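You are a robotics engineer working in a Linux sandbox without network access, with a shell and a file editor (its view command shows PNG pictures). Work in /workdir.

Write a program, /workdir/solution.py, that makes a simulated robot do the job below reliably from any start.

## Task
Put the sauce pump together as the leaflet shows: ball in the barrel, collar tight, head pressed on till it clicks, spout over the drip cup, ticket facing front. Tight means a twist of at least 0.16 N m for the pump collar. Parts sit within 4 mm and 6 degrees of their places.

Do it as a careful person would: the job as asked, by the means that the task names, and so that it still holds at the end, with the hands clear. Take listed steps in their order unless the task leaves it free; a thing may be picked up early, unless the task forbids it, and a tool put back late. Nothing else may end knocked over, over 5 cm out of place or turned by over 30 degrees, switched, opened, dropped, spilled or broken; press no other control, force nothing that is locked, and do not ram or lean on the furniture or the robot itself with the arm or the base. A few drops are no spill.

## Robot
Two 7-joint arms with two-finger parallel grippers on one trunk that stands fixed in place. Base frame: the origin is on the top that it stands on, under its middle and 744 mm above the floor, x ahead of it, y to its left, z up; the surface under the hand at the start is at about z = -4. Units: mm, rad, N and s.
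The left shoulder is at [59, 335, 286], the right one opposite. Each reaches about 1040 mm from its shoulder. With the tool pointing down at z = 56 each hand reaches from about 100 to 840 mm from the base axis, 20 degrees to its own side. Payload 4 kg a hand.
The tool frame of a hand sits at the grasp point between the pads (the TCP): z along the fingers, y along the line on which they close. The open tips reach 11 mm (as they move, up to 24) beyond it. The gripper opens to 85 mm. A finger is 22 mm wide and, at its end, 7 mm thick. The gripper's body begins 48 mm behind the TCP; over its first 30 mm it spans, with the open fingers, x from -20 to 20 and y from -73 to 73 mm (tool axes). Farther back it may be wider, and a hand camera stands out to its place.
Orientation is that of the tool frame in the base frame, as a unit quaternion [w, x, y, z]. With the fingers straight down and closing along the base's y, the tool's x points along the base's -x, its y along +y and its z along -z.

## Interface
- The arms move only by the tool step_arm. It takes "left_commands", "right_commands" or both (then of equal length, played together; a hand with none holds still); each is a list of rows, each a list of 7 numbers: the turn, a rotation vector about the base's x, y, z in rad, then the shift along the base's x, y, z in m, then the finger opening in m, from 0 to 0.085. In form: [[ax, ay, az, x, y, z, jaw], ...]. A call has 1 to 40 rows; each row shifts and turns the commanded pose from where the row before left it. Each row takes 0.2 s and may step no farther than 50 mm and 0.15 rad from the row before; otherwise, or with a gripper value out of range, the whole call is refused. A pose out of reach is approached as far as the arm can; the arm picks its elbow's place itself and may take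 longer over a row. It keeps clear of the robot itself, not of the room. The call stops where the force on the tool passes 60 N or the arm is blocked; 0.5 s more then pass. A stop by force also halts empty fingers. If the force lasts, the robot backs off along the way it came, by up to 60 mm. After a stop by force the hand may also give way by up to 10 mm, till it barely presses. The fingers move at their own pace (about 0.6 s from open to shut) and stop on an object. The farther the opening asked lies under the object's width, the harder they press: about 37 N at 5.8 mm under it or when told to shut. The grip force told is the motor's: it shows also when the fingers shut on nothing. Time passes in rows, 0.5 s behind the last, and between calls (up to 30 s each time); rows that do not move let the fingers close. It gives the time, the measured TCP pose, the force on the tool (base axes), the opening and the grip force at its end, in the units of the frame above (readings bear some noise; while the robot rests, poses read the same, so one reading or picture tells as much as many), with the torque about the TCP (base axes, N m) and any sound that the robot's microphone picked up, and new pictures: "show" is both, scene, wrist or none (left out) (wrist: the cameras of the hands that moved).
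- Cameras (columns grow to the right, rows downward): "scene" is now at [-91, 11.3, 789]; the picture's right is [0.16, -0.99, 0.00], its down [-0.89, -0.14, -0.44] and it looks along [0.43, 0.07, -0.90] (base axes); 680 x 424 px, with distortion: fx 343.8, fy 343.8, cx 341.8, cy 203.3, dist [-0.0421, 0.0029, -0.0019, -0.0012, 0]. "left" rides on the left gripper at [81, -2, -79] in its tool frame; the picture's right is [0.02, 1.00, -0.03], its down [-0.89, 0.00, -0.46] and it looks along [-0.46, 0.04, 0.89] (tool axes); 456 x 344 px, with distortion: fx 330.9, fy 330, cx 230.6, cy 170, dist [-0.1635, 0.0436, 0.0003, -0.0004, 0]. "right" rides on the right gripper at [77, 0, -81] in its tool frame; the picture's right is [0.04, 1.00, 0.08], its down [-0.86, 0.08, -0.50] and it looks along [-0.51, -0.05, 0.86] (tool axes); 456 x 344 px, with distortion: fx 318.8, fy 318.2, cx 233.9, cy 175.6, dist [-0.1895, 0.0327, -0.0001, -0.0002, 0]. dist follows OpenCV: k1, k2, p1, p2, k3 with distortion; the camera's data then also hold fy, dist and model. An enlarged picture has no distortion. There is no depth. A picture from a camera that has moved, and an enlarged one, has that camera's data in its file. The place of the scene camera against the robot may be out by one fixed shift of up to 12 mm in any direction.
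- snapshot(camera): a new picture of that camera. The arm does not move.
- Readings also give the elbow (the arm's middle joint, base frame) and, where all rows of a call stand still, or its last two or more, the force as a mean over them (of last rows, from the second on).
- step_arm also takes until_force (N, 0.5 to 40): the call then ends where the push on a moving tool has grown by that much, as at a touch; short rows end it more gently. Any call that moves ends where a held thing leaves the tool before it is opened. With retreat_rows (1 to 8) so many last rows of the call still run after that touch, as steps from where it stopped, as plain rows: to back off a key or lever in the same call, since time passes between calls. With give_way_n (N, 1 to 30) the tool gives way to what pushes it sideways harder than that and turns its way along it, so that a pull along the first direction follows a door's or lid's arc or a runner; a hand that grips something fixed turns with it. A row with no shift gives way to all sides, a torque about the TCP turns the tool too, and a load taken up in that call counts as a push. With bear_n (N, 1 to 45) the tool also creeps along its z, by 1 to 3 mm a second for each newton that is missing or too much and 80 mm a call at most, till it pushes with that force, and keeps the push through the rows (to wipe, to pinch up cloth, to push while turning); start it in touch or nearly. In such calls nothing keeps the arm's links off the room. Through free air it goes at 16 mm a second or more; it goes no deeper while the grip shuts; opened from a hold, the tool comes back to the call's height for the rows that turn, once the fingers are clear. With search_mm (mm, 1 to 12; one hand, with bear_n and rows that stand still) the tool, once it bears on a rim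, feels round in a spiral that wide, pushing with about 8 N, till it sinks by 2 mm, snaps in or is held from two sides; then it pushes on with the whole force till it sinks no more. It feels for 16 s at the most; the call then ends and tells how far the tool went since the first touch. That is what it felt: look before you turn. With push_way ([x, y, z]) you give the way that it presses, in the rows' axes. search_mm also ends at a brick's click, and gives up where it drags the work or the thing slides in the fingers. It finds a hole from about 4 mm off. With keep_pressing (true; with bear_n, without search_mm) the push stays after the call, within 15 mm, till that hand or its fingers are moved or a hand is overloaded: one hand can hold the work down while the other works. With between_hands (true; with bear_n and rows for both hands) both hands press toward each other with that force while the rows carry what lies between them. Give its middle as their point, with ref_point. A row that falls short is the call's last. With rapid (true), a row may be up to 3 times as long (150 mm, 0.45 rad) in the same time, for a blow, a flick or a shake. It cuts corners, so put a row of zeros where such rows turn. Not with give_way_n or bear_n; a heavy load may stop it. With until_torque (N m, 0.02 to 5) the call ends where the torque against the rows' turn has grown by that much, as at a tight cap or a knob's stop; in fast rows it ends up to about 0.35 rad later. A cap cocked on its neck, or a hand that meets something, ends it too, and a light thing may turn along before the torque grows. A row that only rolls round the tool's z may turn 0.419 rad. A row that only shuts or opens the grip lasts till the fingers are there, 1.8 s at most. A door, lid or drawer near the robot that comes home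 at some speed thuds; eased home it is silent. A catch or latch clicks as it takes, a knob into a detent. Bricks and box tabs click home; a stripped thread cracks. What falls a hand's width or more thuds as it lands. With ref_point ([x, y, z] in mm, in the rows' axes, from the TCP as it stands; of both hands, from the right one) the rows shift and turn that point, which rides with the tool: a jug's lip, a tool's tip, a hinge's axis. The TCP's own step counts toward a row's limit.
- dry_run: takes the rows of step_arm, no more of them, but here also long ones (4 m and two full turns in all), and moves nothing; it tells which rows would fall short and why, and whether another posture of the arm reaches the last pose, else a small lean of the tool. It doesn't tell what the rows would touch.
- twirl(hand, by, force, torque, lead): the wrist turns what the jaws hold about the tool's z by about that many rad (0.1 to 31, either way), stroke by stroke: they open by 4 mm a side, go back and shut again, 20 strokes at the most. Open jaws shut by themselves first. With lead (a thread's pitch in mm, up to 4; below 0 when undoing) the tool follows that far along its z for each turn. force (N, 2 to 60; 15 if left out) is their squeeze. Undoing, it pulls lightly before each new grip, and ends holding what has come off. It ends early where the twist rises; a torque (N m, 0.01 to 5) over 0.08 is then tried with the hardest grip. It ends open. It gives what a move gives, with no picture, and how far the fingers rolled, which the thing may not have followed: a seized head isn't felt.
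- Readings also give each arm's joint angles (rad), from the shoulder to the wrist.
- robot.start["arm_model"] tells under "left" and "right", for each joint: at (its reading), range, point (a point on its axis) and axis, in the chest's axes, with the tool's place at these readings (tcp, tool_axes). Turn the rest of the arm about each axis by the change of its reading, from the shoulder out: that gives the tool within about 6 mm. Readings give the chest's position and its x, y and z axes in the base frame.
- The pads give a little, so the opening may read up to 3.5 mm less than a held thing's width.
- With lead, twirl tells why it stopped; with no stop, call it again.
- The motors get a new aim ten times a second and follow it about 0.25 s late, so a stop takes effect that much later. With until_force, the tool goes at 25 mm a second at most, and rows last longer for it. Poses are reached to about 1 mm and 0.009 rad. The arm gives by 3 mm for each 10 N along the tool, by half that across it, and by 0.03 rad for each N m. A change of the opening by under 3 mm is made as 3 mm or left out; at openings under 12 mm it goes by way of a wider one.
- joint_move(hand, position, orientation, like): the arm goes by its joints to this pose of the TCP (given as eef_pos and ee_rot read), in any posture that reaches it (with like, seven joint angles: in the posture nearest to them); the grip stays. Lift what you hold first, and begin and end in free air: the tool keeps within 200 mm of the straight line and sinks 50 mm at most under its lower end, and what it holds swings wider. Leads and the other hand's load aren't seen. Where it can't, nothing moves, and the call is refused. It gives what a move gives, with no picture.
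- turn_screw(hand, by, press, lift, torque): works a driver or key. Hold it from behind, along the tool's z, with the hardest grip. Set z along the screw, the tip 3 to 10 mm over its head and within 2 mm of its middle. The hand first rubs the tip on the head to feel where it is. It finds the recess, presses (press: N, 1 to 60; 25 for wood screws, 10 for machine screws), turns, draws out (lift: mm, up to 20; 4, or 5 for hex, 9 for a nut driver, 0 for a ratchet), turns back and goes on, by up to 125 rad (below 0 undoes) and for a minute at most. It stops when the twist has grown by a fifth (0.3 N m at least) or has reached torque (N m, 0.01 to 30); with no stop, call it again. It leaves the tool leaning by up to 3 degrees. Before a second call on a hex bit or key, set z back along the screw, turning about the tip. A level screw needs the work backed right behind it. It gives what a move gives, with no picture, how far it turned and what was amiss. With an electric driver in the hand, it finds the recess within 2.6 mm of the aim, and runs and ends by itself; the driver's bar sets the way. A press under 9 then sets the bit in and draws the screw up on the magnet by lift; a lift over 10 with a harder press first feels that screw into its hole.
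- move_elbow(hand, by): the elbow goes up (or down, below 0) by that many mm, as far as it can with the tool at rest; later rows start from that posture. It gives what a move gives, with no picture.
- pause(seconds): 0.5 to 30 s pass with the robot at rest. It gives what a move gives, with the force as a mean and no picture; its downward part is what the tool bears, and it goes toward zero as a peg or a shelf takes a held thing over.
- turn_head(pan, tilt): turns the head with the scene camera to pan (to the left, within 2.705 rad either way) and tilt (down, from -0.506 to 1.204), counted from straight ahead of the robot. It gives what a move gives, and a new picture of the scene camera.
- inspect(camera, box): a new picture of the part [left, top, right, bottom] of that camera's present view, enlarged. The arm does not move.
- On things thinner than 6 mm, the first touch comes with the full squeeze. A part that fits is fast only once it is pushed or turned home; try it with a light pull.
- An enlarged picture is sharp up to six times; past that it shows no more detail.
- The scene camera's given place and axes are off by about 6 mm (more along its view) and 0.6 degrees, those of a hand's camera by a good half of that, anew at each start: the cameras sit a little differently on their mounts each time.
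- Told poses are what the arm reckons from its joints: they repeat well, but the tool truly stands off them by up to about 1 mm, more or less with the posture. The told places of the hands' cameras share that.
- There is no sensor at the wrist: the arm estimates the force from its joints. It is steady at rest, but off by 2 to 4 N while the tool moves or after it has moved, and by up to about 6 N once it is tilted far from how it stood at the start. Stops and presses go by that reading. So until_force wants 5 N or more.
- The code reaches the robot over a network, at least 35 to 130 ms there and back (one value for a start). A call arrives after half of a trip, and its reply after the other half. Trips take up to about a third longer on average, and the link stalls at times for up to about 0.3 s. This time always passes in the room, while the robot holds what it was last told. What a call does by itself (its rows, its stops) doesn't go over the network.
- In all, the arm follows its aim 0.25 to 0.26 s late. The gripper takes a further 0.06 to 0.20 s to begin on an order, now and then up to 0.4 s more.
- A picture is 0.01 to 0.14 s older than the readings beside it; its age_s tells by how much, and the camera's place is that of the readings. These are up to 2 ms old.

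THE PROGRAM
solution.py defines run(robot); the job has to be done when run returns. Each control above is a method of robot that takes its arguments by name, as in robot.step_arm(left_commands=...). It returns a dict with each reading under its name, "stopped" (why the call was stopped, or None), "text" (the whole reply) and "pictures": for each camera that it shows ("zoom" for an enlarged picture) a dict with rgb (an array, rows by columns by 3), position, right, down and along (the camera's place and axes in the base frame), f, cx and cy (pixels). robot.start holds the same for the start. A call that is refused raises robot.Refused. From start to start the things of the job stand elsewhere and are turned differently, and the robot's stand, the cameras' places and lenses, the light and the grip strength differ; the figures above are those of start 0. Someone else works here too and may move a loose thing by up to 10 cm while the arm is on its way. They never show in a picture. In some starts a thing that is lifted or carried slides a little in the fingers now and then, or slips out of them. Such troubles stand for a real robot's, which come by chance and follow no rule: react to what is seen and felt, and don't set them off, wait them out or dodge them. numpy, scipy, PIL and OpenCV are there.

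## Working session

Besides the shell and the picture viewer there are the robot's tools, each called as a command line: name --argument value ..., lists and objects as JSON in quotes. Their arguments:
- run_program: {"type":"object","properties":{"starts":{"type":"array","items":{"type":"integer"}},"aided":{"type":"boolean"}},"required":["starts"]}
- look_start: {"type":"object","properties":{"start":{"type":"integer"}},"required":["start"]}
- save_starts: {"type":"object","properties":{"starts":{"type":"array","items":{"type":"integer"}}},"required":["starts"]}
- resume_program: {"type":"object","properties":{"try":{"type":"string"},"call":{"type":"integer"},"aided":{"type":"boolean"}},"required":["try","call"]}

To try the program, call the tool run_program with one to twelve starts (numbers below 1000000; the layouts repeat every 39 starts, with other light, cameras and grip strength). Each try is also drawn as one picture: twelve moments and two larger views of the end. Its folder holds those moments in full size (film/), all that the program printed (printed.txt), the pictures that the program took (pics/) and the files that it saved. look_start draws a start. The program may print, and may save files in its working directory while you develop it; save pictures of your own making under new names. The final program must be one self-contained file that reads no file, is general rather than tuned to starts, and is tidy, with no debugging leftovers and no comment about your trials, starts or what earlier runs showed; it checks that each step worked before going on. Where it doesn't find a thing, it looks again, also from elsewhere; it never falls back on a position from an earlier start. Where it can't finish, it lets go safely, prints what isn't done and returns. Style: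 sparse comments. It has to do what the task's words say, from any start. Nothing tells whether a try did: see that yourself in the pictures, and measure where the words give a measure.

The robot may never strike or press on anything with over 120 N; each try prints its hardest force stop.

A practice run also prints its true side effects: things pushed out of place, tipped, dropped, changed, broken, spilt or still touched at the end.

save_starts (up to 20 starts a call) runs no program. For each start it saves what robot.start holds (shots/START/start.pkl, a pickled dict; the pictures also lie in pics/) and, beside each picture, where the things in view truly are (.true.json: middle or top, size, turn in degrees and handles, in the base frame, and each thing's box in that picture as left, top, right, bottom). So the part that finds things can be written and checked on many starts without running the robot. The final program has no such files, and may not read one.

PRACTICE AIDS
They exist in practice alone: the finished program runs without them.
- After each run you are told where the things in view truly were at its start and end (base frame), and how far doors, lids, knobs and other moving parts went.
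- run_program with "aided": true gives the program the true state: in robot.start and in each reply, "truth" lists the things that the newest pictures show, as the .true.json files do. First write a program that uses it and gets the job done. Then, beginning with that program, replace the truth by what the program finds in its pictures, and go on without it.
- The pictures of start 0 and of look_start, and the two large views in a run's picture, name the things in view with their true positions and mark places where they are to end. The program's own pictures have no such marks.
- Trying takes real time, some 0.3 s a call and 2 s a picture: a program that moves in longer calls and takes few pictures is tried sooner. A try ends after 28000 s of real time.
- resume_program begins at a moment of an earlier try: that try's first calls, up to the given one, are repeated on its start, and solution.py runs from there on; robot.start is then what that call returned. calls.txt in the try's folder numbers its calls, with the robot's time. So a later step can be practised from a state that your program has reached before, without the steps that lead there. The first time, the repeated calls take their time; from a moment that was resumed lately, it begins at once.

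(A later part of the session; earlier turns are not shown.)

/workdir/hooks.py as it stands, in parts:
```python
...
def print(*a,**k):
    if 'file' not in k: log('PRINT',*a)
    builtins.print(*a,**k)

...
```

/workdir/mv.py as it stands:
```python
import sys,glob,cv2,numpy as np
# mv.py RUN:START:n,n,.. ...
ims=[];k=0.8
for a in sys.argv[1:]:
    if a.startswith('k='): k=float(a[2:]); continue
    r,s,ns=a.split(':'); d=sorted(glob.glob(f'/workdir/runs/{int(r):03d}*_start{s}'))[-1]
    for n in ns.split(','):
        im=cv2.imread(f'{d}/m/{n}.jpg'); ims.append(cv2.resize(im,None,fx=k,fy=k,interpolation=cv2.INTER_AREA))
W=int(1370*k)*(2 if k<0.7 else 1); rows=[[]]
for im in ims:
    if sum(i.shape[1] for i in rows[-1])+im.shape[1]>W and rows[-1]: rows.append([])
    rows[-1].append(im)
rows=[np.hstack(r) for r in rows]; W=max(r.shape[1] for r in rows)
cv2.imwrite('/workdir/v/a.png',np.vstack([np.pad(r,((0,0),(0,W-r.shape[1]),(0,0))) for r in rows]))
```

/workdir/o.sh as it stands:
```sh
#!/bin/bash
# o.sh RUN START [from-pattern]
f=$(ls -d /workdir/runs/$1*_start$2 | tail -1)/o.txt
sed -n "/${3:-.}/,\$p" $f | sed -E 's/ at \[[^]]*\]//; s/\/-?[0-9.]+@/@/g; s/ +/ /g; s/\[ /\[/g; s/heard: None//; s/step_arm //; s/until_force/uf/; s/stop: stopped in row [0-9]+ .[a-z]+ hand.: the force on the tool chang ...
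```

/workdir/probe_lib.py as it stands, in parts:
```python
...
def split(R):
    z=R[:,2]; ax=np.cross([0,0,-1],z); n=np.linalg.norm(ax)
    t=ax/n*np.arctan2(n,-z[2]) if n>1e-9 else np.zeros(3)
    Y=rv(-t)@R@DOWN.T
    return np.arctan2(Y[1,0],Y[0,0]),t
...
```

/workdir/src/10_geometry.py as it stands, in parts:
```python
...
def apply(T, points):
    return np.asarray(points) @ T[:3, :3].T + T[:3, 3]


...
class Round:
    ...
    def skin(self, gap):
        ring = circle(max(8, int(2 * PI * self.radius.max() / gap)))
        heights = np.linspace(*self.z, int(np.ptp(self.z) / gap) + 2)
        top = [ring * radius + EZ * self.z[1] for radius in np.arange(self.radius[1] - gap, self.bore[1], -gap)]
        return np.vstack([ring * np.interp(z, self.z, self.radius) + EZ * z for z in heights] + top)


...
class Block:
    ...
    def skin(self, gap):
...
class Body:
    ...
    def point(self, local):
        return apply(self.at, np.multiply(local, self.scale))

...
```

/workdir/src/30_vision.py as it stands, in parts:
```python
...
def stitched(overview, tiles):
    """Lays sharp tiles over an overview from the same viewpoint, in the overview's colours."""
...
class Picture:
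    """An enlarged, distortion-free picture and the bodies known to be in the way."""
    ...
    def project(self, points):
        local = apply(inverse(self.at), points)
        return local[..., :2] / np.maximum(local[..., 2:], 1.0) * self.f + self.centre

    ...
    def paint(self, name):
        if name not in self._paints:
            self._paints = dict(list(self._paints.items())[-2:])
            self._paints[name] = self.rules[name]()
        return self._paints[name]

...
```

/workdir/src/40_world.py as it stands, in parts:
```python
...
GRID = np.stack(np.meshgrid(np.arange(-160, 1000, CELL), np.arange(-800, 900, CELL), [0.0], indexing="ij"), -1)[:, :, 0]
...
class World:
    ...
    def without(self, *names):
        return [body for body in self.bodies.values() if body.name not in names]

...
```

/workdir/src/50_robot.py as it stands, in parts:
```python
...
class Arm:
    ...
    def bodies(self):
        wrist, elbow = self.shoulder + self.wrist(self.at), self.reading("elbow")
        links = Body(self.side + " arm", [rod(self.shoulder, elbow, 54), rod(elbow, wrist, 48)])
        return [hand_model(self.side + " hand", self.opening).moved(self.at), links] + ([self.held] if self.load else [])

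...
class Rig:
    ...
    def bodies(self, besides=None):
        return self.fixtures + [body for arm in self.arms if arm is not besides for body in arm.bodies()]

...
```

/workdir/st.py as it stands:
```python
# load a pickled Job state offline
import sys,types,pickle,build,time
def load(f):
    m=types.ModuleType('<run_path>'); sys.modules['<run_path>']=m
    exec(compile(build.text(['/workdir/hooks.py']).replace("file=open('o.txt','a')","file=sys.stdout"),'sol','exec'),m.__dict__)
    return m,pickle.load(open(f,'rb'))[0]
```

```bash
cd /workdir; for s in 3 6; do W=110 ./o.sh 037 $s "STEP head" | sed '/STEP cup/q' | grep -E "push|GAP|miss|plan" | cut -d']' -f2-; done; for s in 4 7 8; do W=110 ./o.sh 037 $s "STEP head" | sed '/STEP cup/q' | grep -E "push|miss" | tail -2 | cut -d']' -f2-; done
```

```text
 miss head 426.3 -179.4 15.0
 plan head 0.0r left cost 2.8 grip 1.3 tilt 12 roll 1.6
 GAP 8.998442396256166
 push [-0.2 -0.1 14. ] [0.8 -0.4 5.3] [-0.5 0.5 12.5] None
 push [-0.1 -0.1 13.9] [0.1 0. 10.1] [-0.2 0.6 11. ] None
 push [-0.1 -0.3 13.7] [-0.4 0. 12.9] [-0.1 0.6 9.5] None
 push [0.1 0.2 12.9] [-0.4 -0.9 14.7] [0. 0.9 8. ] None
 push [0.5 0.1 12.7] [-0.5 0.7 18.2] [-0. 0.6 6.5] None
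 push [1. 0.1 12. ] [1.9 1.8 19.4] [-0.5 0.5 5. ] None
 push [0.4 0.2 10. ] [4. 1.7 16.9] [-1.5 0.3 3.5] None
 push [0.3 -0.3 9.9] [3.6 2.4 21.5] [-1.9 0.1 2. ] None
 push [0.2 -0.3 9.6] [3.5 2.7 23.5] [-2.2 0.3 0.5] None
 push [0.2 0. 9.2] [2.6 1.3 26.2] [-2.3 0.5 -1. ] None
 push [0.4 -0.2 8.7] [1.4 1.8 28.1] [-2.4 0.6 -2.5] None
 push [0.5 -0.1 8.6] [2.2 1.3 30.2] [-2.9 0.7 -4. ] None
 push [0.6 -0.3 6.8] [2. 0.4 31.6] [-3.4 0.8 -5.5] None
 push [-0. -0.2 5.6] [3.3 1.2 32. ] [-3.9 1.1 -7. ] None
 push [-0.6 -0.1 0.6] [2.1 -1.7 25.1] [-3.9 1.2 -8.5] None
 push [-0.8 -0.1 -0.1] [1. -1.2 27.1] [-3.3 1.3 -10. ] None
 miss head 2.1 2.7 9.7
 push [-0.3 -0.8 10.1] [-1.1 2.8 5.2] [-0.5 0.4 8.8] None
 push [-0.2 -0.7 10. ] [-2.4 2.2 8.1] [-0.1 1.3 7.3] None
 push [0.4 -0. 10.1] [-2.8 0.8 9.8] [0.1 2. 5.8] None
 push [0.6 -0.1 10.1] [-2.5 2.1 14.2] [-0.2 2. 4.3] None
 push [0.6 -0. 10. ] [-3.2 0.9 16.3] [-0.8 2.2 2.8] None
 push [-0. -0.4 9.8] [-2.9 0.8 21.2] [-1.4 2.2 1.3] None
 push [-1.4 0.2 7.1] [-2.5 0.6 18. ] [-1.4 2.6 -0.2] None
 push [0.6 0.3 5.6] [-2.4 0.3 19.6] [0.1 2.5 -1.7] snap
 miss head 0.4 0.1 4.6
 miss head 416.8 -188.0 36.9
 plan head 0.1r left cost 6.5 grip 3.2 tilt 24 roll -0.1
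 GAP 7.937748068884332
 push [0.1 -0.4 13. ] [1.7 0.2 6. ] [-0.6 0.3 11.4] None
 push [0.1 -0.2 12.7] [1.6 -0.8 8.9] [-0.7 0.8 9.9] None
 push [-0.2 -0.2 12.9] [0.4 -0.9 12. ] [-0.8 1. 8.4] None
 push [-0.4 -0. 11.2] [-0.4 -0.6 12.3] [-0.6 1.3 6.9] None
 push [-0. 0.2 11. ] [-1.4 -0.7 13.3] [-0.2 1.3 5.4] None
 push [0.6 0.1 10.5] [-1.4 -1.3 17. ] [-0.2 1.2 3.9] None
 push [0.6 0.1 10.3] [-0.6 -0.5 20.1] [-0.8 1.1 2.5] None
 push [0.8 -0. 10.1] [-1.6 -0.2 21.5] [-1.4 1. 1. ] None
 push [0.5 -0. 9.6] [-0.9 -0.2 24.2] [-2.2 1.1 -0.5] None
 push [0.5 -0.1 9.4] [-1.3 -0.2 25.9] [-2.7 1.1 -2. ] None
 push [0.2 -0.4 8.8] [-0.4 0.1 28.1] [-3.2 1.3 -3.5] None
 push [0.1 -0. 6. ] [0.8 -1.2 23.9] [-3.5 1.8 -5. ] snap
 miss head 1.0 -0.2 1.4
 push [0.2 0.2 6.6] [-1.5 -2.6 20.8] [-1.1 -1.2 -2.1] snap
 miss head 0.8 0.4 2.2
 push [0.2 -0.2 5.4] [-0.8 -0.1 46. ] [-4.3 3.3 -14.6] None
 miss head 1.0 -0.1 0.8
 push [0.6 0.1 5.3] [-2.7 0.3 19.4] [-0.7 -0.8 -3.7] snap
 miss head 1.0 0.6 1.5
```

```bash
cd /workdir && W=150 ./o.sh 037 15 "STEP pot" | grep -v NONE | head -36
```

```text
[243 219s 399r] STEP pot
[243 219s 399r] miss pot 351.9 -5.3 13.7
[254 219s 407r] plan pot 0.0r left cost 1.7 grip 0.4 tilt 0 roll -0.4
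[260 236s 416r] m49 pot 0.84 s0.85@0.9 l0.83@0.9 r0.93@0.4 tilt 0.2 err [0.8 0.7 1. ]
[262 241s 420r] left {'uf': 8.0} pos [425.9, 402.0, 92.5] F [-0.3, 2.2, 1.5] open 16.4 stop: 
[269 250s 436r] m50 pot 0.80 s0.89@0.8 l0.78@0.6 r0.79@1.0 tilt 0.2 err [-0.1 0.5 0.4]
[269 250s 436r] slide [-1.9 0.1 4.1] [-0.1 -0.4 0.1]
[273 253s 443r] m51 pot 0.79 s0.87@0.8 l0.79@0.6 r0.78@1.0 tilt 0.7 err [0.2 -0.4 0.5]
[273 253s 443r] slide [0.1 0.2 -0.1] [-0. -0.1 -0. ]
[275 260s 452r] left {'uf': 6.0} pos [330.2, 62.0, 101.4] F [0.8, 0.4, 1.1] open 2.9 TOUCH 
[275 260s 452r] GAP 0.6977066504249336
[280 263s 456r] m52 pot 0.77 s0.86@0.6 l0.78@0.7 r0.74@0.7 tilt 0.2 err [0.5 1.1 -0.1]
[280 263s 456r] miss pot 1.2 0.7 0.2
[280 263s 456r] STEP lid
[300 272s 484r] m53 lid 0.06 s0.12@0.9 l0.05@0.8 r0.03@0.9 tilt 0.3 err [-125.7 -150.7 5.2]
[303 272s 488r] m54 lid 0.12 s0.19@0.9 l0.14@0.7 r0.08@0.8 tilt 1.7 err [-94.6 -184.4 4.9]
[306 272s 494r] m55 lid 0.43 s0.71@0.6 l0.42@0.8 r0.35@0.6 tilt 179.2 err [-93.8 -145.1 -5.3]
[309 272s 497r] m56 lid 0.01 s0.33@0.9 l0.03@0.7 r-0.07@0.9 tilt 178.6 err [-99.9 -227.1 6. ]
[311 272s 500r] m57 lid 0.06 s0.19@0.7 r0.03@0.8 tilt 177.4 err [-27.5 -229.1 6.1]
[314 272s 523r] settle s1 21cpu 3
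[317 272s 544r] m58 lid 0.55 s0.69@0.6 l0.72@0.8 r0.35@0.6 tilt 179.4 err [-93.6 -141.9 -10.9]
[320 272s 584r] settle s2 23cpu 3
[323 272s 605r] m59 lid 0.55 s0.55@0.3 l0.87@0.2 r0.55@0.5 tilt 172.4 err [-94.3 -229.1 -19. ]
[333 334s 621r] m60 lid 0.05 s0.07@0.8 l0.16@0.9 r0.00@0.8 tilt 1.7 err [-104.7 -152.1 19.4]
[336 334s 625r] m61 lid 0.15 s0.24@0.8 l0.21@0.8 r0.08@0.8 tilt 2.7 err [-18.4 -230.4 4.2]
[339 334s 628r] m62 lid 0.09 s0.18@0.9 l0.09@0.9 r0.06@0.9 tilt 0.6 err [-94.3 -228.9 5. ]
[342 334s 635r] m63 lid 0.28 s0.44@0.6 l0.22@0.6 r0.29@0.8 tilt 176.9 err [-21.1 -230.3 -2.9]
[345 334s 637r] m64 lid 0.09 s0.25@0.8 l0.06@0.9 r0.09@0.9 tilt 177.0 err [-92.5 -228.5 6.2]
[348 334s 641r] m65 lid 0.30 s0.41@0.6 l0.22@0.6 r0.34@0.8 tilt 177.9 err [-21.7 -230.2 -2.3]
[351 334s 668r] settle s3 24cpu 3
[354 334s 691r] m66 lid 0.29 s0.31@0.6 l0.57@0.5 r0.22@0.6 tilt 111.1 err [-18.8 -226.1 15.8]
[357 334s 716r] settle s4 23cpu 3
[360 334s 737r] m67 lid 0.52 s0.67@0.4 l0.90@0.2 r0.42@0.5 tilt 155.6 err [-98.1 -183.1 -30.4]
[378 409s 768r] m68 lid -0.02 s-0.01@0.6 r0.36@0.2 tilt 179.3 err [1.1 -257.7 3.6]
[380 409s 770r] m69 lid 0.10 s0.08@0.7 r0.29@0.3 tilt 178.0 err [19.1 -260. 8.2]
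[382 409s 785r] settle s5 13cpu 2
```

```bash
cd /workdir && cat pc.py; ls runs/037_start15/pics | head -40 | tr '\n' ' '; W=130 ./o.sh 037 15 | sed '/STEP pot/q' | grep -E " lid |DRY|PRINT|stop" | head -24; grep -c snap runs/037_start7/o.txt; grep snap runs/037_start7/o.txt | cut -c1-200
```

```text
import sys,glob,cv2,numpy as np
# pc.py RUN START call [call..] : picture taken by that call
def path(r,s,c):
    d=sorted(glob.glob(f'/workdir/runs/{int(r):03d}*_start{s}'))[-1]
    L=[l.split() for l in open(d+'/calls.txt') if l.split()[0].isdigit()]
    n=sum(l[-1]=='inspect' for l in L if int(l[0])<=int(c))
    F=sorted(glob.glob(f'{d}/pics/*_zoom.png'),key=lambda f:int(f.split('/')[-1].split('_')[0])); print(len(F),sum(l[-1]=='inspect' for l in L))
    return F[n-1]
if __name__=='__main__':
    ims=[]
    for a in sys.argv[1:]:
        r,s,cs=a.split(':')
        for c in cs.split(','):
            im=cv2.imread(path(r,s,c)); k=344/im.shape[0]; ims.append(cv2.resize(im,(int(im.shape[1]*k),344),interpolation=cv2.INTER_AREA))
    cv2.imwrite('/workdir/v/a.png',np.hstack(ims))
000_left.json 000_left.png 000_right.json 000_right.png 000_scene.json 000_scene.png 001_scene.json 001_scene.png 008_zoom.json 008_zoom.png 009_zoom.json 009_zoom.png 010_zoom.json 010_zoom.png 011_zoom.json 011_zoom.png 012_zoom.json 012_zoom.png 013_zoom.json 013_zoom.png 014_zoom.json 014_zoom.png 015_zoom.json 015_zoom.png 016_zoom.json 016_zoom.png 017_zoom.json 017_zoom.png 018_zoom.json 018_zoom.png 019_zoom.json 019_zoom.png 020_zoom.json 020_zoom.png 021_zoom.json 021_zoom.png 023_zoom.json 023_zoom.png 024_zoom.json 024_zoom.png [44 61s 76r] DRY right hand would fall short: row 5, 6, 7, 8, 9, 10, 11, 12, 13, 18, 19 (row 5: joint 1 at its end (1 is at the sh
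[45 61s 76r] DRY right hand would fall short: row 6, 7, 8, 9, 10, 11, 12, 13, 14, 20 (row 6: joint 1 at its end (1 is at the shoul
[46 61s 77r] DRY right hand would fall short: row 3, 4, 5, 6, 7, 8, 9, 10, 11 (row 3: joint 1 at its end (1 is at the shoulder); s
[47 61s 77r] DRY right hand would fall short: row 3, 4, 5, 6, 7, 8, 9, 10, 11, 12 (row 3: joint 1 at its end (1 is at the shoulder
[76 84s 155r] m4 lid 0.08 s0.08@0.7 l0.14@0.1 tilt 1.3 err [-3.4 -124.8 5.3]
[78 84s 162r] m5 lid 0.09 s0.21@0.8 r0.04@0.8 tilt 177.7 err [-27.6 -228.6 6.2]
[80 84s 163r] m6 lid 0.26 s0.65@0.1 r0.00@0.1 tilt 180.0 err [6.8 -153.8 -3.7]
[83 84s 167r] m7 lid 0.13 s0.11@0.9 l0.11@0.4 r0.20@0.9 tilt 179.6 err [-31.1 -226.3 16. ]
[122 126s 232r] m18 lid 0.17 s0.26@0.9 l0.27@0.8 r0.09@0.8 tilt 2.4 err [-18.6 -230.6 4.7]
[124 126s 234r] m19 lid 0.16 s0.11@0.6 l0.29@0.6 tilt 2.3 err [-21. -151.3 4.3]
[127 126s 237r] m20 lid 0.09 s0.18@0.9 l0.11@0.9 r0.05@0.9 tilt 0.1 err [-94.2 -228.2 5.4]
[129 126s 243r] m21 lid 0.66 s0.31@0.1 l0.77@0.3 tilt 179.7 err [-18.4 -157.7 2.6]
[133 135s 247r] m22 lid 0.68 s0.00@0.1 l0.77@0.3 tilt 179.8 err [-19.4 -158.1 1.2]
[136 135s 250r] m23 lid 0.25 s0.47@0.6 l0.18@0.7 r0.30@0.7 tilt 177.8 err [-21.7 -230.8 -2.3]
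[154 152s 277r] m24 lid 0.02 s0.03@0.9 r0.25@0.3 tilt 3.3 err [3.5 -238.6 4.8]
[156 152s 283r] m25 lid 0.13 s0.05@0.6 r0.68@0.4 tilt 179.2 err [-22.9 -257.4 3.2]
[166 163s 294r] m26 lid 0.16 l0.16@0.6 tilt 1.5 err [208.4 -20.3 9.1]
[167 163s 295r] m27 lid 0.23 l0.23@0.9 tilt 1.2 err [179.6 63.6 5.6]
[168 163s 296r] m28 lid 0.20 l0.20@1.0 tilt 1.0 err [193.5 63.4 6.2]
[169 163s 299r] m29 lid 0.23 l0.23@1.0 tilt 178.8 err [195.2 68.7 7. ]
[170 163s 300r] m30 lid 0.27 l0.27@0.7 tilt 178.2 err [229.5 -20.1 1.2]
[172 176s 306r] left {} pos [601.2, 177.5, 230.1] F [-0.6, 0.7, 6.8] open 85.1 stop: stopped in row 33 (left hand): the force on t
[173 176s 307r] m31 lid 0.26 l0.25@0.9 tilt 179.5 err [198.9 73.7 -5.6]
[184 187s 324r] m32 lid 0.07 s-0.04@0.6 r0.26@0.8 tilt 1.1 err [-14.1 -222.1 4.9]
1
[468 569s 1059r]   step_arm left {} pos [342.7, 188.2, 205.6] F [1.0, -0.5, -0.9] open 33.5 stop:  heard: snap
```

View /workdir/runs/037_start15/film.png

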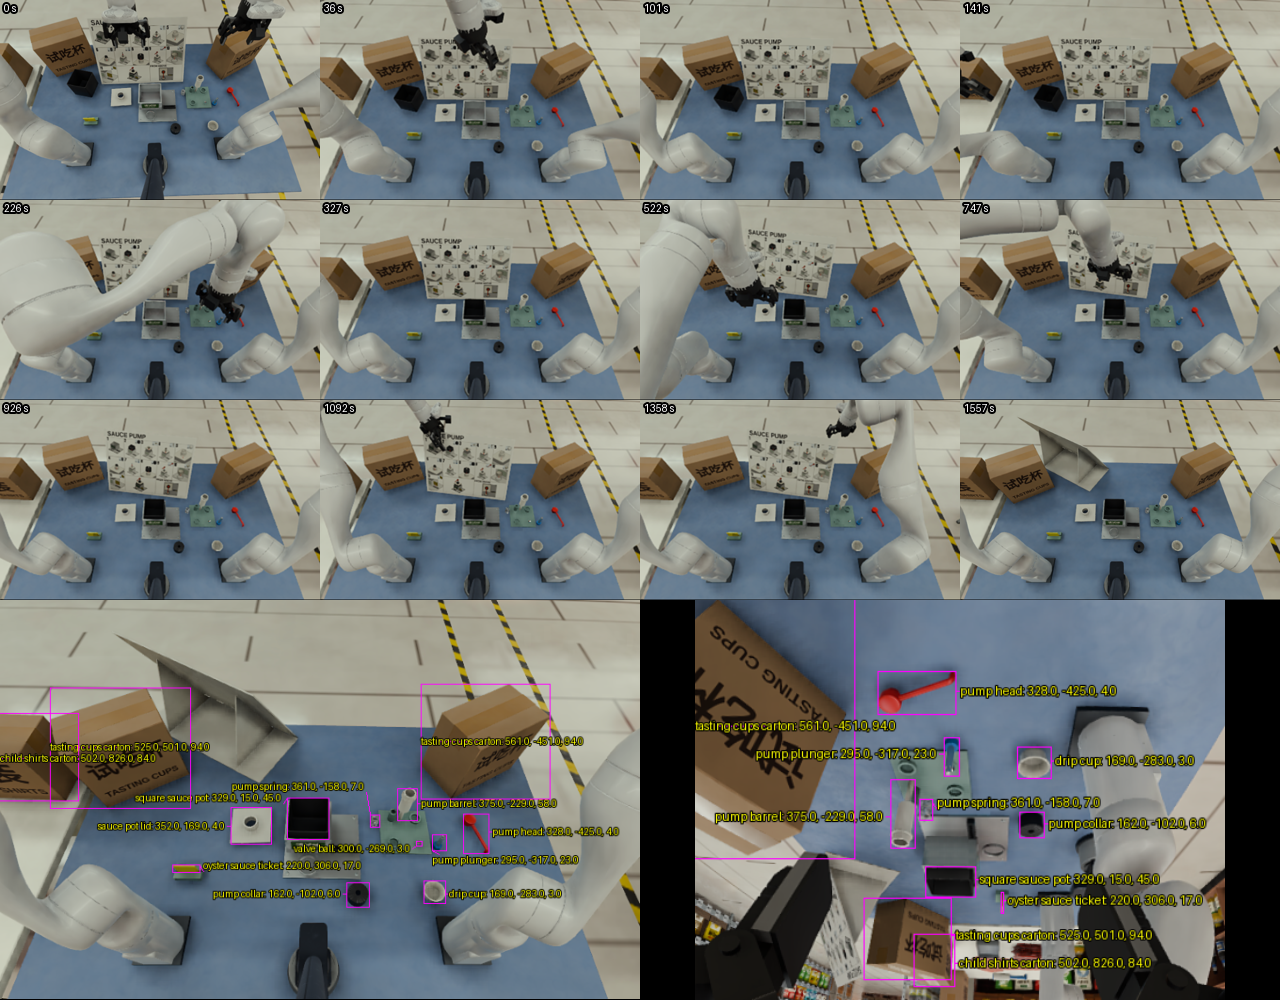

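```bash
cd /workdir && cat > ov.py <<'EOF'
# rebuild the first survey picture of a try
import st,glob,json,cv2,numpy as np
def data(f):
    d=json.load(open(f[:-4]+'.json')); d['rgb']=cv2.imread(f)[...,::-1].copy(); return d
def load(run):
    m,j=st.load(f'/workdir/runs/{run}/state_pot.pkl')
    F=sorted(glob.glob(f'/workdir/runs/{run}/pics/*_zoom.png'),key=lambda f:int(f.split('/')[-1].split('_')[0]))[:13]
    D=[data(f) for f in F]
    for a in j.rig.arms:
        s=a.side; g=a.sign
        j.rig.readings[s+'_eef_pos']=[230,600*g,350]; j.rig.readings[s+'_ee_rot']=[0.203,0.561*g,0.79,-0.14*g]; j.rig.readings[s+'_elbow']=[60,460*g,683]
    return m,j,m.Picture(m.stitched(D[-1],D[:-1]),j.rig.scene,j.rig.bodies())
def draw(m,pic,bodies,k=0.35):
    im=cv2.resize(pic.image[...,::-1],None,fx=k,fy=k,interpolation=cv2.INTER_AREA)
    for b in bodies:
        for s in b.solids:
            cv2.polylines(im,[cv2.convexHull((pic.project(b.point(m.apply(s.at,s.skin(40))))*k).astype(np.int32))],True,(0,255,0),1)
    return im
EOF
cat > t30.py <<'EOF'
from ov import *
m,j,p=load('037_start15')
w=j.world; print(w['leaflet'].origin,np.degrees(w['leaflet'].yaw),w['leaflet'].scale,w['leaflet'].middle,p.image.shape)
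a=draw(m,p,[b for b in w.without() if b.name[:4] in('leaf','cart')],0.3)
b=cv2.resize((np.dstack([p.paint('table'),p.paint('paper'),p.paint('brown')])*255).astype(np.uint8),a.shape[1::-1],interpolation=cv2.INTER_AREA)
rim=p.project(m.GRID[np.abs(w.margin-4)<2]+m.EZ*w.table); cv2.polylines(b,[cv2.convexHull((rim*0.3).astype(np.int32))],True,(255,255,255))
cv2.imwrite('v/a.png',np.hstack([a,b]))
EOF
python3 t30.py
```

```text
[450.7  28.4  -8.7] 22.090176513730796 1.0109683230328645 [472.5  37.2 126.5] (1258, 2022, 3)
```

View /workdir/v/a.png

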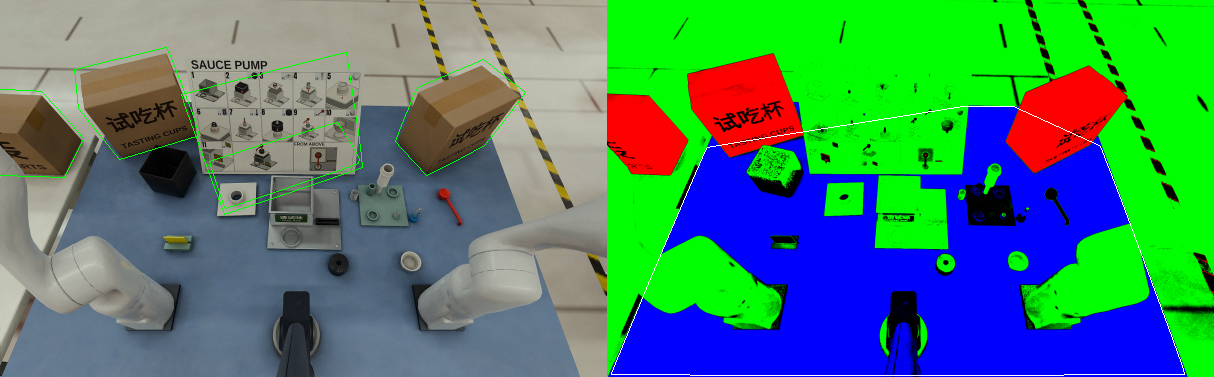

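```bash
cd /workdir && W=130 ./o.sh 037 12 "STEP pot" | grep -v NONE | grep -E "PRINT|miss|uf|bear|GAP|slide|plan| lid " | head -44
```

```text
[112 118s 222r] miss pot 201.2 -5.3 30.2
[121 118s 229r] plan pot 0.0r left cost 1.1 grip 0.3 tilt 0 roll -0.9
[129 129s 239r] left {'uf': 8.0} pos [462.4, 230.0, 101.3] F [0.9, -1.4, 0.4] open 16.5 stop: 
[131 132s 243r] PRINT Trouble with the pot: the left hand did not arrive (stopped in row 5 (left hand): the held thing left the to
[155 143s 273r] miss pot 199.6 -5.4 37.9
[164 143s 280r] plan pot 0.1r left cost 1.9 grip 0.3 tilt 0 roll 0.7
[172 158s 292r] left {'uf': 8.0} pos [478.5, 292.0, 102.7] F [-0.3, -0.7, 0.1] open 16.8 stop: 
[174 160s 295r] PRINT Trouble with the pot: the left hand did not arrive (stopped in row 5 (left hand): the held thing left the to
[197 168s 317r] miss pot 198.5 -5.4 37.2
[206 168s 323r] plan pot 0.0r left cost 1.9 grip 0.3 tilt 0 roll 0.7
[214 182s 333r] left {'uf': 8.0} pos [476.8, 291.9, 101.2] F [0.8, -0.4, -0.3] open 17.1 stop: 
[221 188s 344r] slide [-0. 0.1 -1.1] [0.1 0.4 0. ]
[223 195s 354r] left {'uf': 6.0} pos [382.0, 145.4, 107.4] F [-0.2, -0.1, -0.6] open 2.9 TOUCH 
[223 195s 354r] GAP 1.222762893581887
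[228 198s 360r] miss pot 0.6 -0.2 0.2
[228 198s 360r] miss lid 292.1 -101.7 30.1
[236 198s 366r] plan lid 0.2r right cost 3.8 grip 1.3 tilt 12 roll -0.4
[247 221s 388r] m28 lid 0.86 s0.92@0.5 l0.86@0.9 r0.86@0.9 tilt 0.3 err [0. -0.6 1.1]
[249 224s 391r] right {'uf': 8.0} pos [229.5, 346.2, 31.7] F [-0.1, 0.8, 0.5] open 53.9 stop: 
[256 230s 403r] m29 lid 0.77 s0.95@0.4 l0.79@0.9 r0.77@0.8 tilt 0.5 err [0.3 0.3 1.6]
[256 230s 403r] slide [-0.1 -0.1 -0.7] [-0.4 0.5 2.3]
[260 233s 408r] m30 lid 0.79 s0.93@0.5 l0.84@0.9 r0.77@0.8 tilt 0.1 err [0.3 -0.1 0.9]
[260 233s 408r] slide [-0.1 -0.3 0.2] [-0.1 -0.1 0. ]
[262 236s 412r] right {'uf': 6.0} pos [380.8, 89.9, 140.0] F [-1.0, -0.5, 1.4] open 40.3 TOUCH 
[262 236s 412r] GAP 7.774665846926496
[267 238s 418r] m31 lid 0.80 s0.93@0.5 l0.83@0.9 r0.79@0.8 tilt 0.7 err [0.4 -0.2 1.9]
[267 238s 418r] slide [0. 0.2 -0.4] [-0. -0.6 0. ]
[271 240s 423r] m32 lid 0.79 s0.93@0.5 l0.80@0.9 r0.79@0.8 tilt 0.3 err [-0.1 0.3 1.3]
[271 240s 423r] slide [-0.5 -0.1 -0.1] [0. -0.2 0.1]
[273 244s 428r] right {'uf': 6.0} pos [380.5, 86.3, 139.9] F [1.8, 1.9, -2.3] open 40.3 TOUCH 
[273 244s 428r] GAP 9.30318662650194
[274 261s 461r] right {'bear_n': 10.0, 'search_mm': 3, 'push_way': [0, 0, -1]} pos [377.4, 86.0, 136.2] F [1.6, 4.2, 8.1] open 40.
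[275 262s 462r] right {'uf': 6.0} pos [377.5, 86.0, 136.2] F [0.5, 0.9, -0.1] open 40.3 TOUCH 
[280 264s 468r] m33 lid 0.79 s0.91@0.5 l0.84@0.9 r0.77@0.8 tilt 3.8 err [-0.1 -0.2 0.5]
[280 264s 468r] slide [0. -0.1 -1.7] [-0.2 -3.9 1.4]
[284 266s 475r] m34 lid 0.81 s0.88@0.6 l0.82@0.9 r0.79@0.8 tilt 0.1 err [-0.1 -0.2 0.9]
[284 266s 475r] slide [-0.2 0.1 0.4] [-0. -0. 0.1]
[286 270s 480r] right {'uf': 6.0} pos [380.5, 83.9, 137.8] F [-1.0, 0.9, 1.8] open 40.3 TOUCH 
[286 270s 480r] GAP 9.118830949076425
[287 285s 510r] right {'bear_n': 14.0, 'search_mm': 3, 'push_way': [0, 0, -1]} pos [376.2, 90.6, 132.3] F [2.1, 0.1, 1.2] open 40.
[288 286s 512r] right {'uf': 6.0} pos [376.4, 91.0, 132.3] F [1.2, 1.6, 0.2] open 40.3 TOUCH 
[289 287s 514r] PRINT Trouble with the lid: the lid does not go in.
[294 289s 520r] m35 lid 0.74 s0.89@0.6 l0.72@0.9 r0.77@0.8 tilt 0.1 err [-0.3 -0.2 0.1]
[294 289s 520r] slide [-0.2 0.1 0.3] [-0.4 0.4 0.7]
```

```bash
cd /workdir && python3 mv.py k=0.9 037:12:29,34
```

```text
(no output)
```

View /workdir/v/a.png

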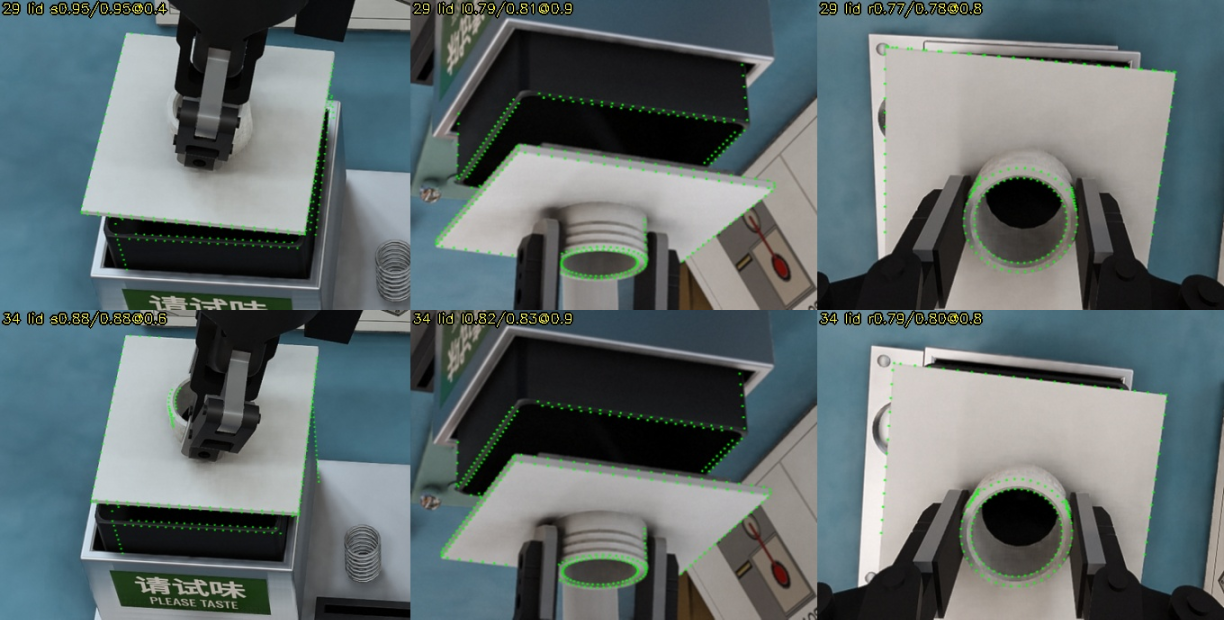

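```bash
cd /workdir && for s in 4 6; do W=150 ./o.sh 037 $s "STEP ticket" | uniq -f3 | head -34; done
```

```text
[594 693s 1279r] STEP ticket
[594 693s 1279r] miss ticket 461.1 -6.9 167.6
[594 693s 1279r] plan ticket 0.0r left cost 2.1 grip 0.4 tilt 6 roll 1.8
[602 707s 1294r] m62 ticket 0.78 s0.61@0.4 l0.88@0.8 r0.76@0.8 tilt 0.2 err [0.3 -1.4 -3.2]
[602 707s 1294r] plan ticket 0.0r left cost 1.8 grip 0.4 tilt 0 roll 1.7
[607 709s 1298r] m63 ticket 0.80 s0.63@0.4 l0.91@0.8 r0.75@0.8 tilt 0.3 err [0.2 -1.1 -2.3]
[609 713s 1301r] left {'uf': 8.0} pos [384.0, 209.8, 49.8] F [-1.2, -0.1, 1.0] open 17.7 stop: 
[613 719s 1312r] left {} pos [418.1, 109.6, 296.6] F [0.2, 1.1, 0.9] open 0.0 stop: stopped in row 13 (left hand): the held thing left the tool; the c
[613 719s 1312r] PRINT Trouble with the ticket: the left hand did not arrive (stopped in row 13 (left hand): the held thing left the tool; the command
[616 720s 1315r] m64 ticket 0.05 s0.00@0.8 r0.00@0.7 tilt 8.7 err [-104.8 -365.7 25.6]
[636 727s 1342r] m65 ticket 0.86 s0.87@1.0 l0.87@1.0 r0.56@0.2 tilt 89.8 err [1.1 -0.5 0.6]
[636 727s 1342r] miss ticket 375.4 -47.6 149.1
[636 727s 1342r] plan ticket 0.3r NONE
[636 727s 1342r] plan ticket 0.0r left cost 12.3 grip 11.3 tilt nan roll -0.2
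[642 741s 1352r] m66 ticket 0.92 s0.89@0.9 l0.95@1.0 r0.56@0.1 tilt 88.5 err [1.6 -0.4 1.6]
[644 744s 1355r] left {'uf': 8.0} pos [452.4, 113.6, 18.5] F [-0.1, 0.1, 1.9] open 63.9 stop: 
[648 750s 1361r] PRINT Trouble with the ticket: the fingers did not get hold of the ticket.
[648 750s 1361r] miss ticket 375.8 -46.1 149.2
[648 750s 1362r] plan ticket 0.3r NONE
[648 750s 1362r] plan ticket 0.0r right cost 12.3 grip 11.1 tilt nan roll -1.5
[660 771s 1383r] m67 ticket 0.90 s0.90@0.9 l0.88@1.0 r0.92@1.0 tilt 89.5 err [1.2 -0.5 1.6]
[660 771s 1383r] plan ticket 0.3r NONE
[660 771s 1383r] plan ticket 0.0r right cost 11.7 grip 11.5 tilt 0 roll -1.5
[665 773s 1387r] m68 ticket 0.90 s0.91@0.9 l0.88@1.0 r0.94@1.0 tilt 89.6 err [1.1 -0.2 1.4]
[667 776s 1390r] right {'uf': 8.0} pos [456.2, 117.7, 18.5] F [-0.2, -1.8, 2.8] open 64.4 stop: 
[669 779s 1394r] plan ticket 0.3r NONE
[669 779s 1395r] plan ticket 0.5r NONE
[669 779s 1395r] plan ticket 0.3r NONE
[669 779s 1396r] plan ticket 0.5r NONE
[669 779s 1396r] plan ticket 0.3r NONE
[669 779s 1397r] plan ticket 0.2r NONE
[669 779s 1397r] plan ticket 0.3r NONE
[669 779s 1397r] plan ticket 0.4r NONE
[669 779s 1398r] plan ticket 0.3r NONE
[490 576s 1057r] STEP ticket
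[490 576s 1057r] miss ticket 476.2 -6.7 144.7
[490 576s 1057r] plan ticket 0.0r left cost 2.4 grip 0.4 tilt 6 roll 1.4
[500 596s 1077r] m61 ticket 0.80 s0.79@0.7 l0.84@0.8 r0.76@0.8 tilt 0.2 err [0.2 0.3 -0.4]
[500 596s 1078r] plan ticket 0.0r left cost 1.6 grip 0.4 tilt 0 roll 1.5
[505 599s 1082r] m62 ticket 0.82 s0.74@0.5 l0.92@1.0 r0.70@0.8 tilt 0.3 err [0.2 0.3 -0.5]
[507 603s 1085r] left {'uf': 8.0} pos [670.4, 354.7, 50.2] F [-0.2, 0.8, 2.6] open 17.6 stop: 
[509 606s 1090r] left {} pos [670.3, 355.1, 86.6] F [0.9, 1.8, -0.6] open 0.0 stop: stopped in row 5 (left hand): the held thing left the tool; the co
[509 606s 1090r] PRINT Trouble with the ticket: the left hand did not arrive (stopped in row 5 (left hand): the held thing left the tool; the commande
[512 607s 1093r] m63 ticket 0.01 s0.00@0.7 r0.00@0.7 tilt 3.5 err [-373.6 -284.4 -0. ]
[532 615s 1115r] m64 ticket 0.73 s0.72@0.7 l0.74@0.7 r0.72@0.8 tilt 7.8 err [0.2 0.1 -1.5]
[532 615s 1116r] miss ticket 468.4 -3.4 143.2
[532 615s 1116r] plan ticket 0.0r left cost 2.3 grip 0.4 tilt 8 roll 1.5
[538 625s 1125r] m65 ticket 0.79 s0.70@0.6 l0.91@0.9 r0.70@0.8 tilt 7.9 err [-0.3 0.3 -0.5]
[540 629s 1128r] left {'uf': 8.0} pos [664.0, 353.3, 50.7] F [0.3, -0.9, 2.8] open 17.6 stop: 
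[548 643s 1156r] m66 ticket 0.71 s0.80@0.6 l0.66@1.0 r0.79@0.7 tilt 0.1 err [-0.6 -0.1 0.3]
[548 643s 1156r] slide [1.2 -0. -0.3] [-0. 0.2 -180. ]
[548 643s 1156r] PRINT Trouble with the ticket: the ticket has turned in the fingers.
[549 646s 1160r] plan ticket 0.1r left cost 1.3 grip 0.4 tilt 8 roll 1.1
[552 651s 1170r] left {'uf': 6.0} pos [316.6, -173.9, 44.9] F [1.5, 1.0, 2.2] open 4.0 TOUCH 
[556 654s 1176r] m67 ticket 0.05 s0.03@0.8 l0.01@1.0 tilt 8.0 err [4.5 21. 20.5]
[562 661s 1184r] m68 ticket 0.07 s0.04@1.0 l0.12@0.6 tilt 0.6 err [1.6 23.3 20.6]
[579 670s 1205r] m69 ticket 0.04 s0.19@1.0 l-0.05@0.9 tilt 1.2 err [4.8 2.3 20. ]
[581 670s 1207r] m70 ticket 0.04 s0.19@1.0 l-0.04@1.0 tilt 5.4 err [-19.8 3.6 20.1]
[583 670s 1215r] m71 ticket 0.86 s0.87@1.0 l0.85@0.9 tilt 89.7 err [-0. -0.8 -0.4]
[583 670s 1216r] miss ticket 279.1 -50.5 100.8
[583 670s 1216r] plan ticket 0.4r NONE
[583 670s 1216r] plan ticket 0.1r right cost 21.0 grip 13.1 tilt 12 roll 1.3
[589 688s 1228r] m72 ticket 0.85 s0.86@0.7 l0.83@0.9 r0.86@1.0 tilt 90.0 err [-0.1 -0.9 0. ]
[591 691s 1231r] right {'uf': 8.0} pos [314.1, -201.0, 14.9] F [-0.6, 1.7, 0.7] open 67.2 stop: 
[593 693s 1235r] plan ticket 0.2r NONE
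[593 693s 1235r] plan ticket 0.4r NONE
[593 693s 1236r] plan ticket 0.3r NONE
[593 693s 1236r] plan ticket 0.2r NONE
```

```bash
cd /workdir && W=150 ./o.sh 037 10 "STEP pot" | uniq -f3 | head -30
```

```text
[117 128s 229r] STEP pot
[117 128s 229r] miss pot 389.4 -5.2 15.7
[126 128s 294r] plan collar 59.3r NONE
[127 128s 317r] m20 collar 0.83 s0.83@0.9 tilt 0.6 err [-0.2 0.2 0.8]
[131 172s 327r] left {'uf': 6.0} pos [357.7, 177.7, 52.1] F [-1.5, 0.4, 1.9] open 0.0 TOUCH 
[132 174s 330r] left {'bear_n': 6.0} pos [355.5, 166.8, 52.3] F [-1.4, 1.4, 4.5] open 0.0 stop: 
[139 186s 343r] m21 collar 0.85 s0.85@0.9 tilt 0.6 err [0.4 0.4 0.9]
[139 186s 343r] PRINT Trouble with the pot: there was no way to grip the collar.
[139 186s 343r] miss pot 389.4 -5.2 15.7
[149 186s 404r] plan collar 53.4r NONE
[150 186s 428r] m22 collar 0.86 s0.85@0.9 tilt 0.3 err [0.4 0.5 0.9]
[154 229s 441r] left {'uf': 6.0} pos [356.2, 170.2, 52.3] F [-2.0, -0.4, 4.3] open 0.0 TOUCH 
[155 230s 443r] left {'bear_n': 6.0} pos [356.1, 166.8, 52.3] F [-0.3, 2.0, 3.1] open 0.0 stop: 
[161 241s 455r] m23 collar 0.86 s0.86@0.9 tilt 0.6 err [-0.4 0. 0.8]
[161 241s 455r] PRINT Trouble with the pot: there was no way to grip the collar.
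[161 241s 455r] miss pot 389.4 -5.2 15.7
[171 241s 516r] plan collar 54.1r NONE
[172 241s 541r] m24 collar 0.85 s0.85@0.9 tilt 0.5 err [-0.5 0. 0.9]
[176 284s 554r] left {'uf': 6.0} pos [356.6, 167.9, 52.2] F [-1.4, -0.3, 0.9] open 0.0 TOUCH 
[177 285s 556r] left {'bear_n': 6.0} pos [355.7, 167.5, 52.2] F [0.6, 0.3, 5.3] open 0.0 stop: 
[184 296s 570r] m25 collar 0.84 s0.84@0.9 tilt 0.9 err [-0. -0.4 0.8]
[184 296s 570r] PRINT Trouble with the pot: there was no way to grip the collar.
[184 296s 570r] miss pot 389.4 -5.2 15.7
[194 296s 646r] plan collar 64.7r NONE
[195 296s 671r] m26 collar 0.84 s0.83@0.9 tilt 1.0 err [-0.1 -0.4 1. ]
[199 338s 683r] left {'uf': 6.0} pos [356.0, 167.8, 52.2] F [-0.8, -1.3, 1.8] open 0.0 TOUCH 
[200 339s 685r] left {'bear_n': 6.0} pos [356.4, 166.6, 52.3] F [-1.2, -0.1, 2.8] open 0.0 stop: 
[206 350s 697r] m27 collar 0.85 s0.85@0.9 tilt 1.0 err [-0.2 -0.2 1.1]
[206 350s 697r] PRINT Trouble with the pot: there was no way to grip the collar.
[206 350s 697r] PRINT Stopped because the pot could not be put in its place. Not done: pot, lid, barrel, ball, spring, plunger, collar, head, cup, tic
```

```bash
cd /workdir && W=130 ./o.sh 037 3 "STEP head" | grep -E "m[0-9]+ head|miss head" | tail -7; W=130 ./o.sh 037 6 "STEP spring" | sed '/STEP plunger/q' | grep -E "slide|m[0-9]+ spr" | head -12; python3 mv.py k=0.9 037:6:66
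```

```text
[417 507s 934r] m46 head 0.73 s0.76@0.9 l0.69@0.8 r0.79@0.5 tilt 9.8 err [0.7 -1.9 -2.4]
[422 512s 947r] m47 head 0.77 s0.86@1.0 l0.82@1.0 r0.71@1.0 tilt 9.7 err [-0.8 -2. -3.7]
[422 512s 947r] miss head 2.1 2.7 9.7
[440 530s 992r] m48 head 0.39 s0.74@1.0 l0.58@1.0 r0.16@1.0 tilt 4.4 err [0.2 -2.3 1.7]
[440 530s 992r] miss head 0.4 0.1 4.6
[504 632s 1135r] m57 head 0.28 s0.77@1.0 l0.24@1.0 r0.18@1.0 tilt 4.2 err [0.3 -1.5 2.4]
[504 632s 1136r] miss head 1.0 0.7 4.5
[271 273s 454r] m31 spring 0.74 s0.74@0.3 l0.71@1.0 r0.77@1.0 tilt 0.3 err [-0.7 -0.8 -0.7]
[280 282s 470r] m32 spring 0.47 s0.82@0.3 l0.40@0.8 r0.55@1.0 tilt 2.1 err [0.5 -1.1 -0.8]
[280 282s 470r] slide [1.3 0.2 0.2] [-0.1 2.5 0. ]
[284 285s 476r] m33 spring 0.44 s0.79@0.2 l0.36@0.8 r0.54@1.0 tilt 2.4 err [-0.3 -0.5 -0.7]
[287 285s 482r] m34 spring 0.38 s0.79@0.2 l0.26@0.8 r0.51@1.0 tilt 1.2 err [-0. -0.7 -0.8]
[287 285s 482r] slide [-0.3 0.3 -0.4] [-0.5 -1.9 0.5]
[291 288s 489r] m35 spring 0.43 s0.82@0.2 l0.39@0.8 r0.49@1.0 tilt 0.9 err [0.4 -0.1 -0.5]
[294 288s 494r] m36 spring 0.39 s0.77@0.2 l0.26@0.8 r0.52@1.0 tilt 4.1 err [0.5 -0.2 -0.7]
[294 288s 494r] slide [0. -0.4 0.1] [0.3 1.4 -0.2]
[298 292s 500r] m37 spring 0.42 s0.78@0.2 l0.40@0.8 r0.46@1.0 tilt 2.9 err [-0.6 -0.3 -1. ]
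[301 292s 505r] m38 spring 0.37 s0.79@0.2 l0.26@0.8 r0.48@1.0 tilt 0.4 err [-0.2 -0.5 -1.2]
[301 292s 505r] slide [-0.2 0.2 0.1] [-0.5 -2.4 0.6]
```

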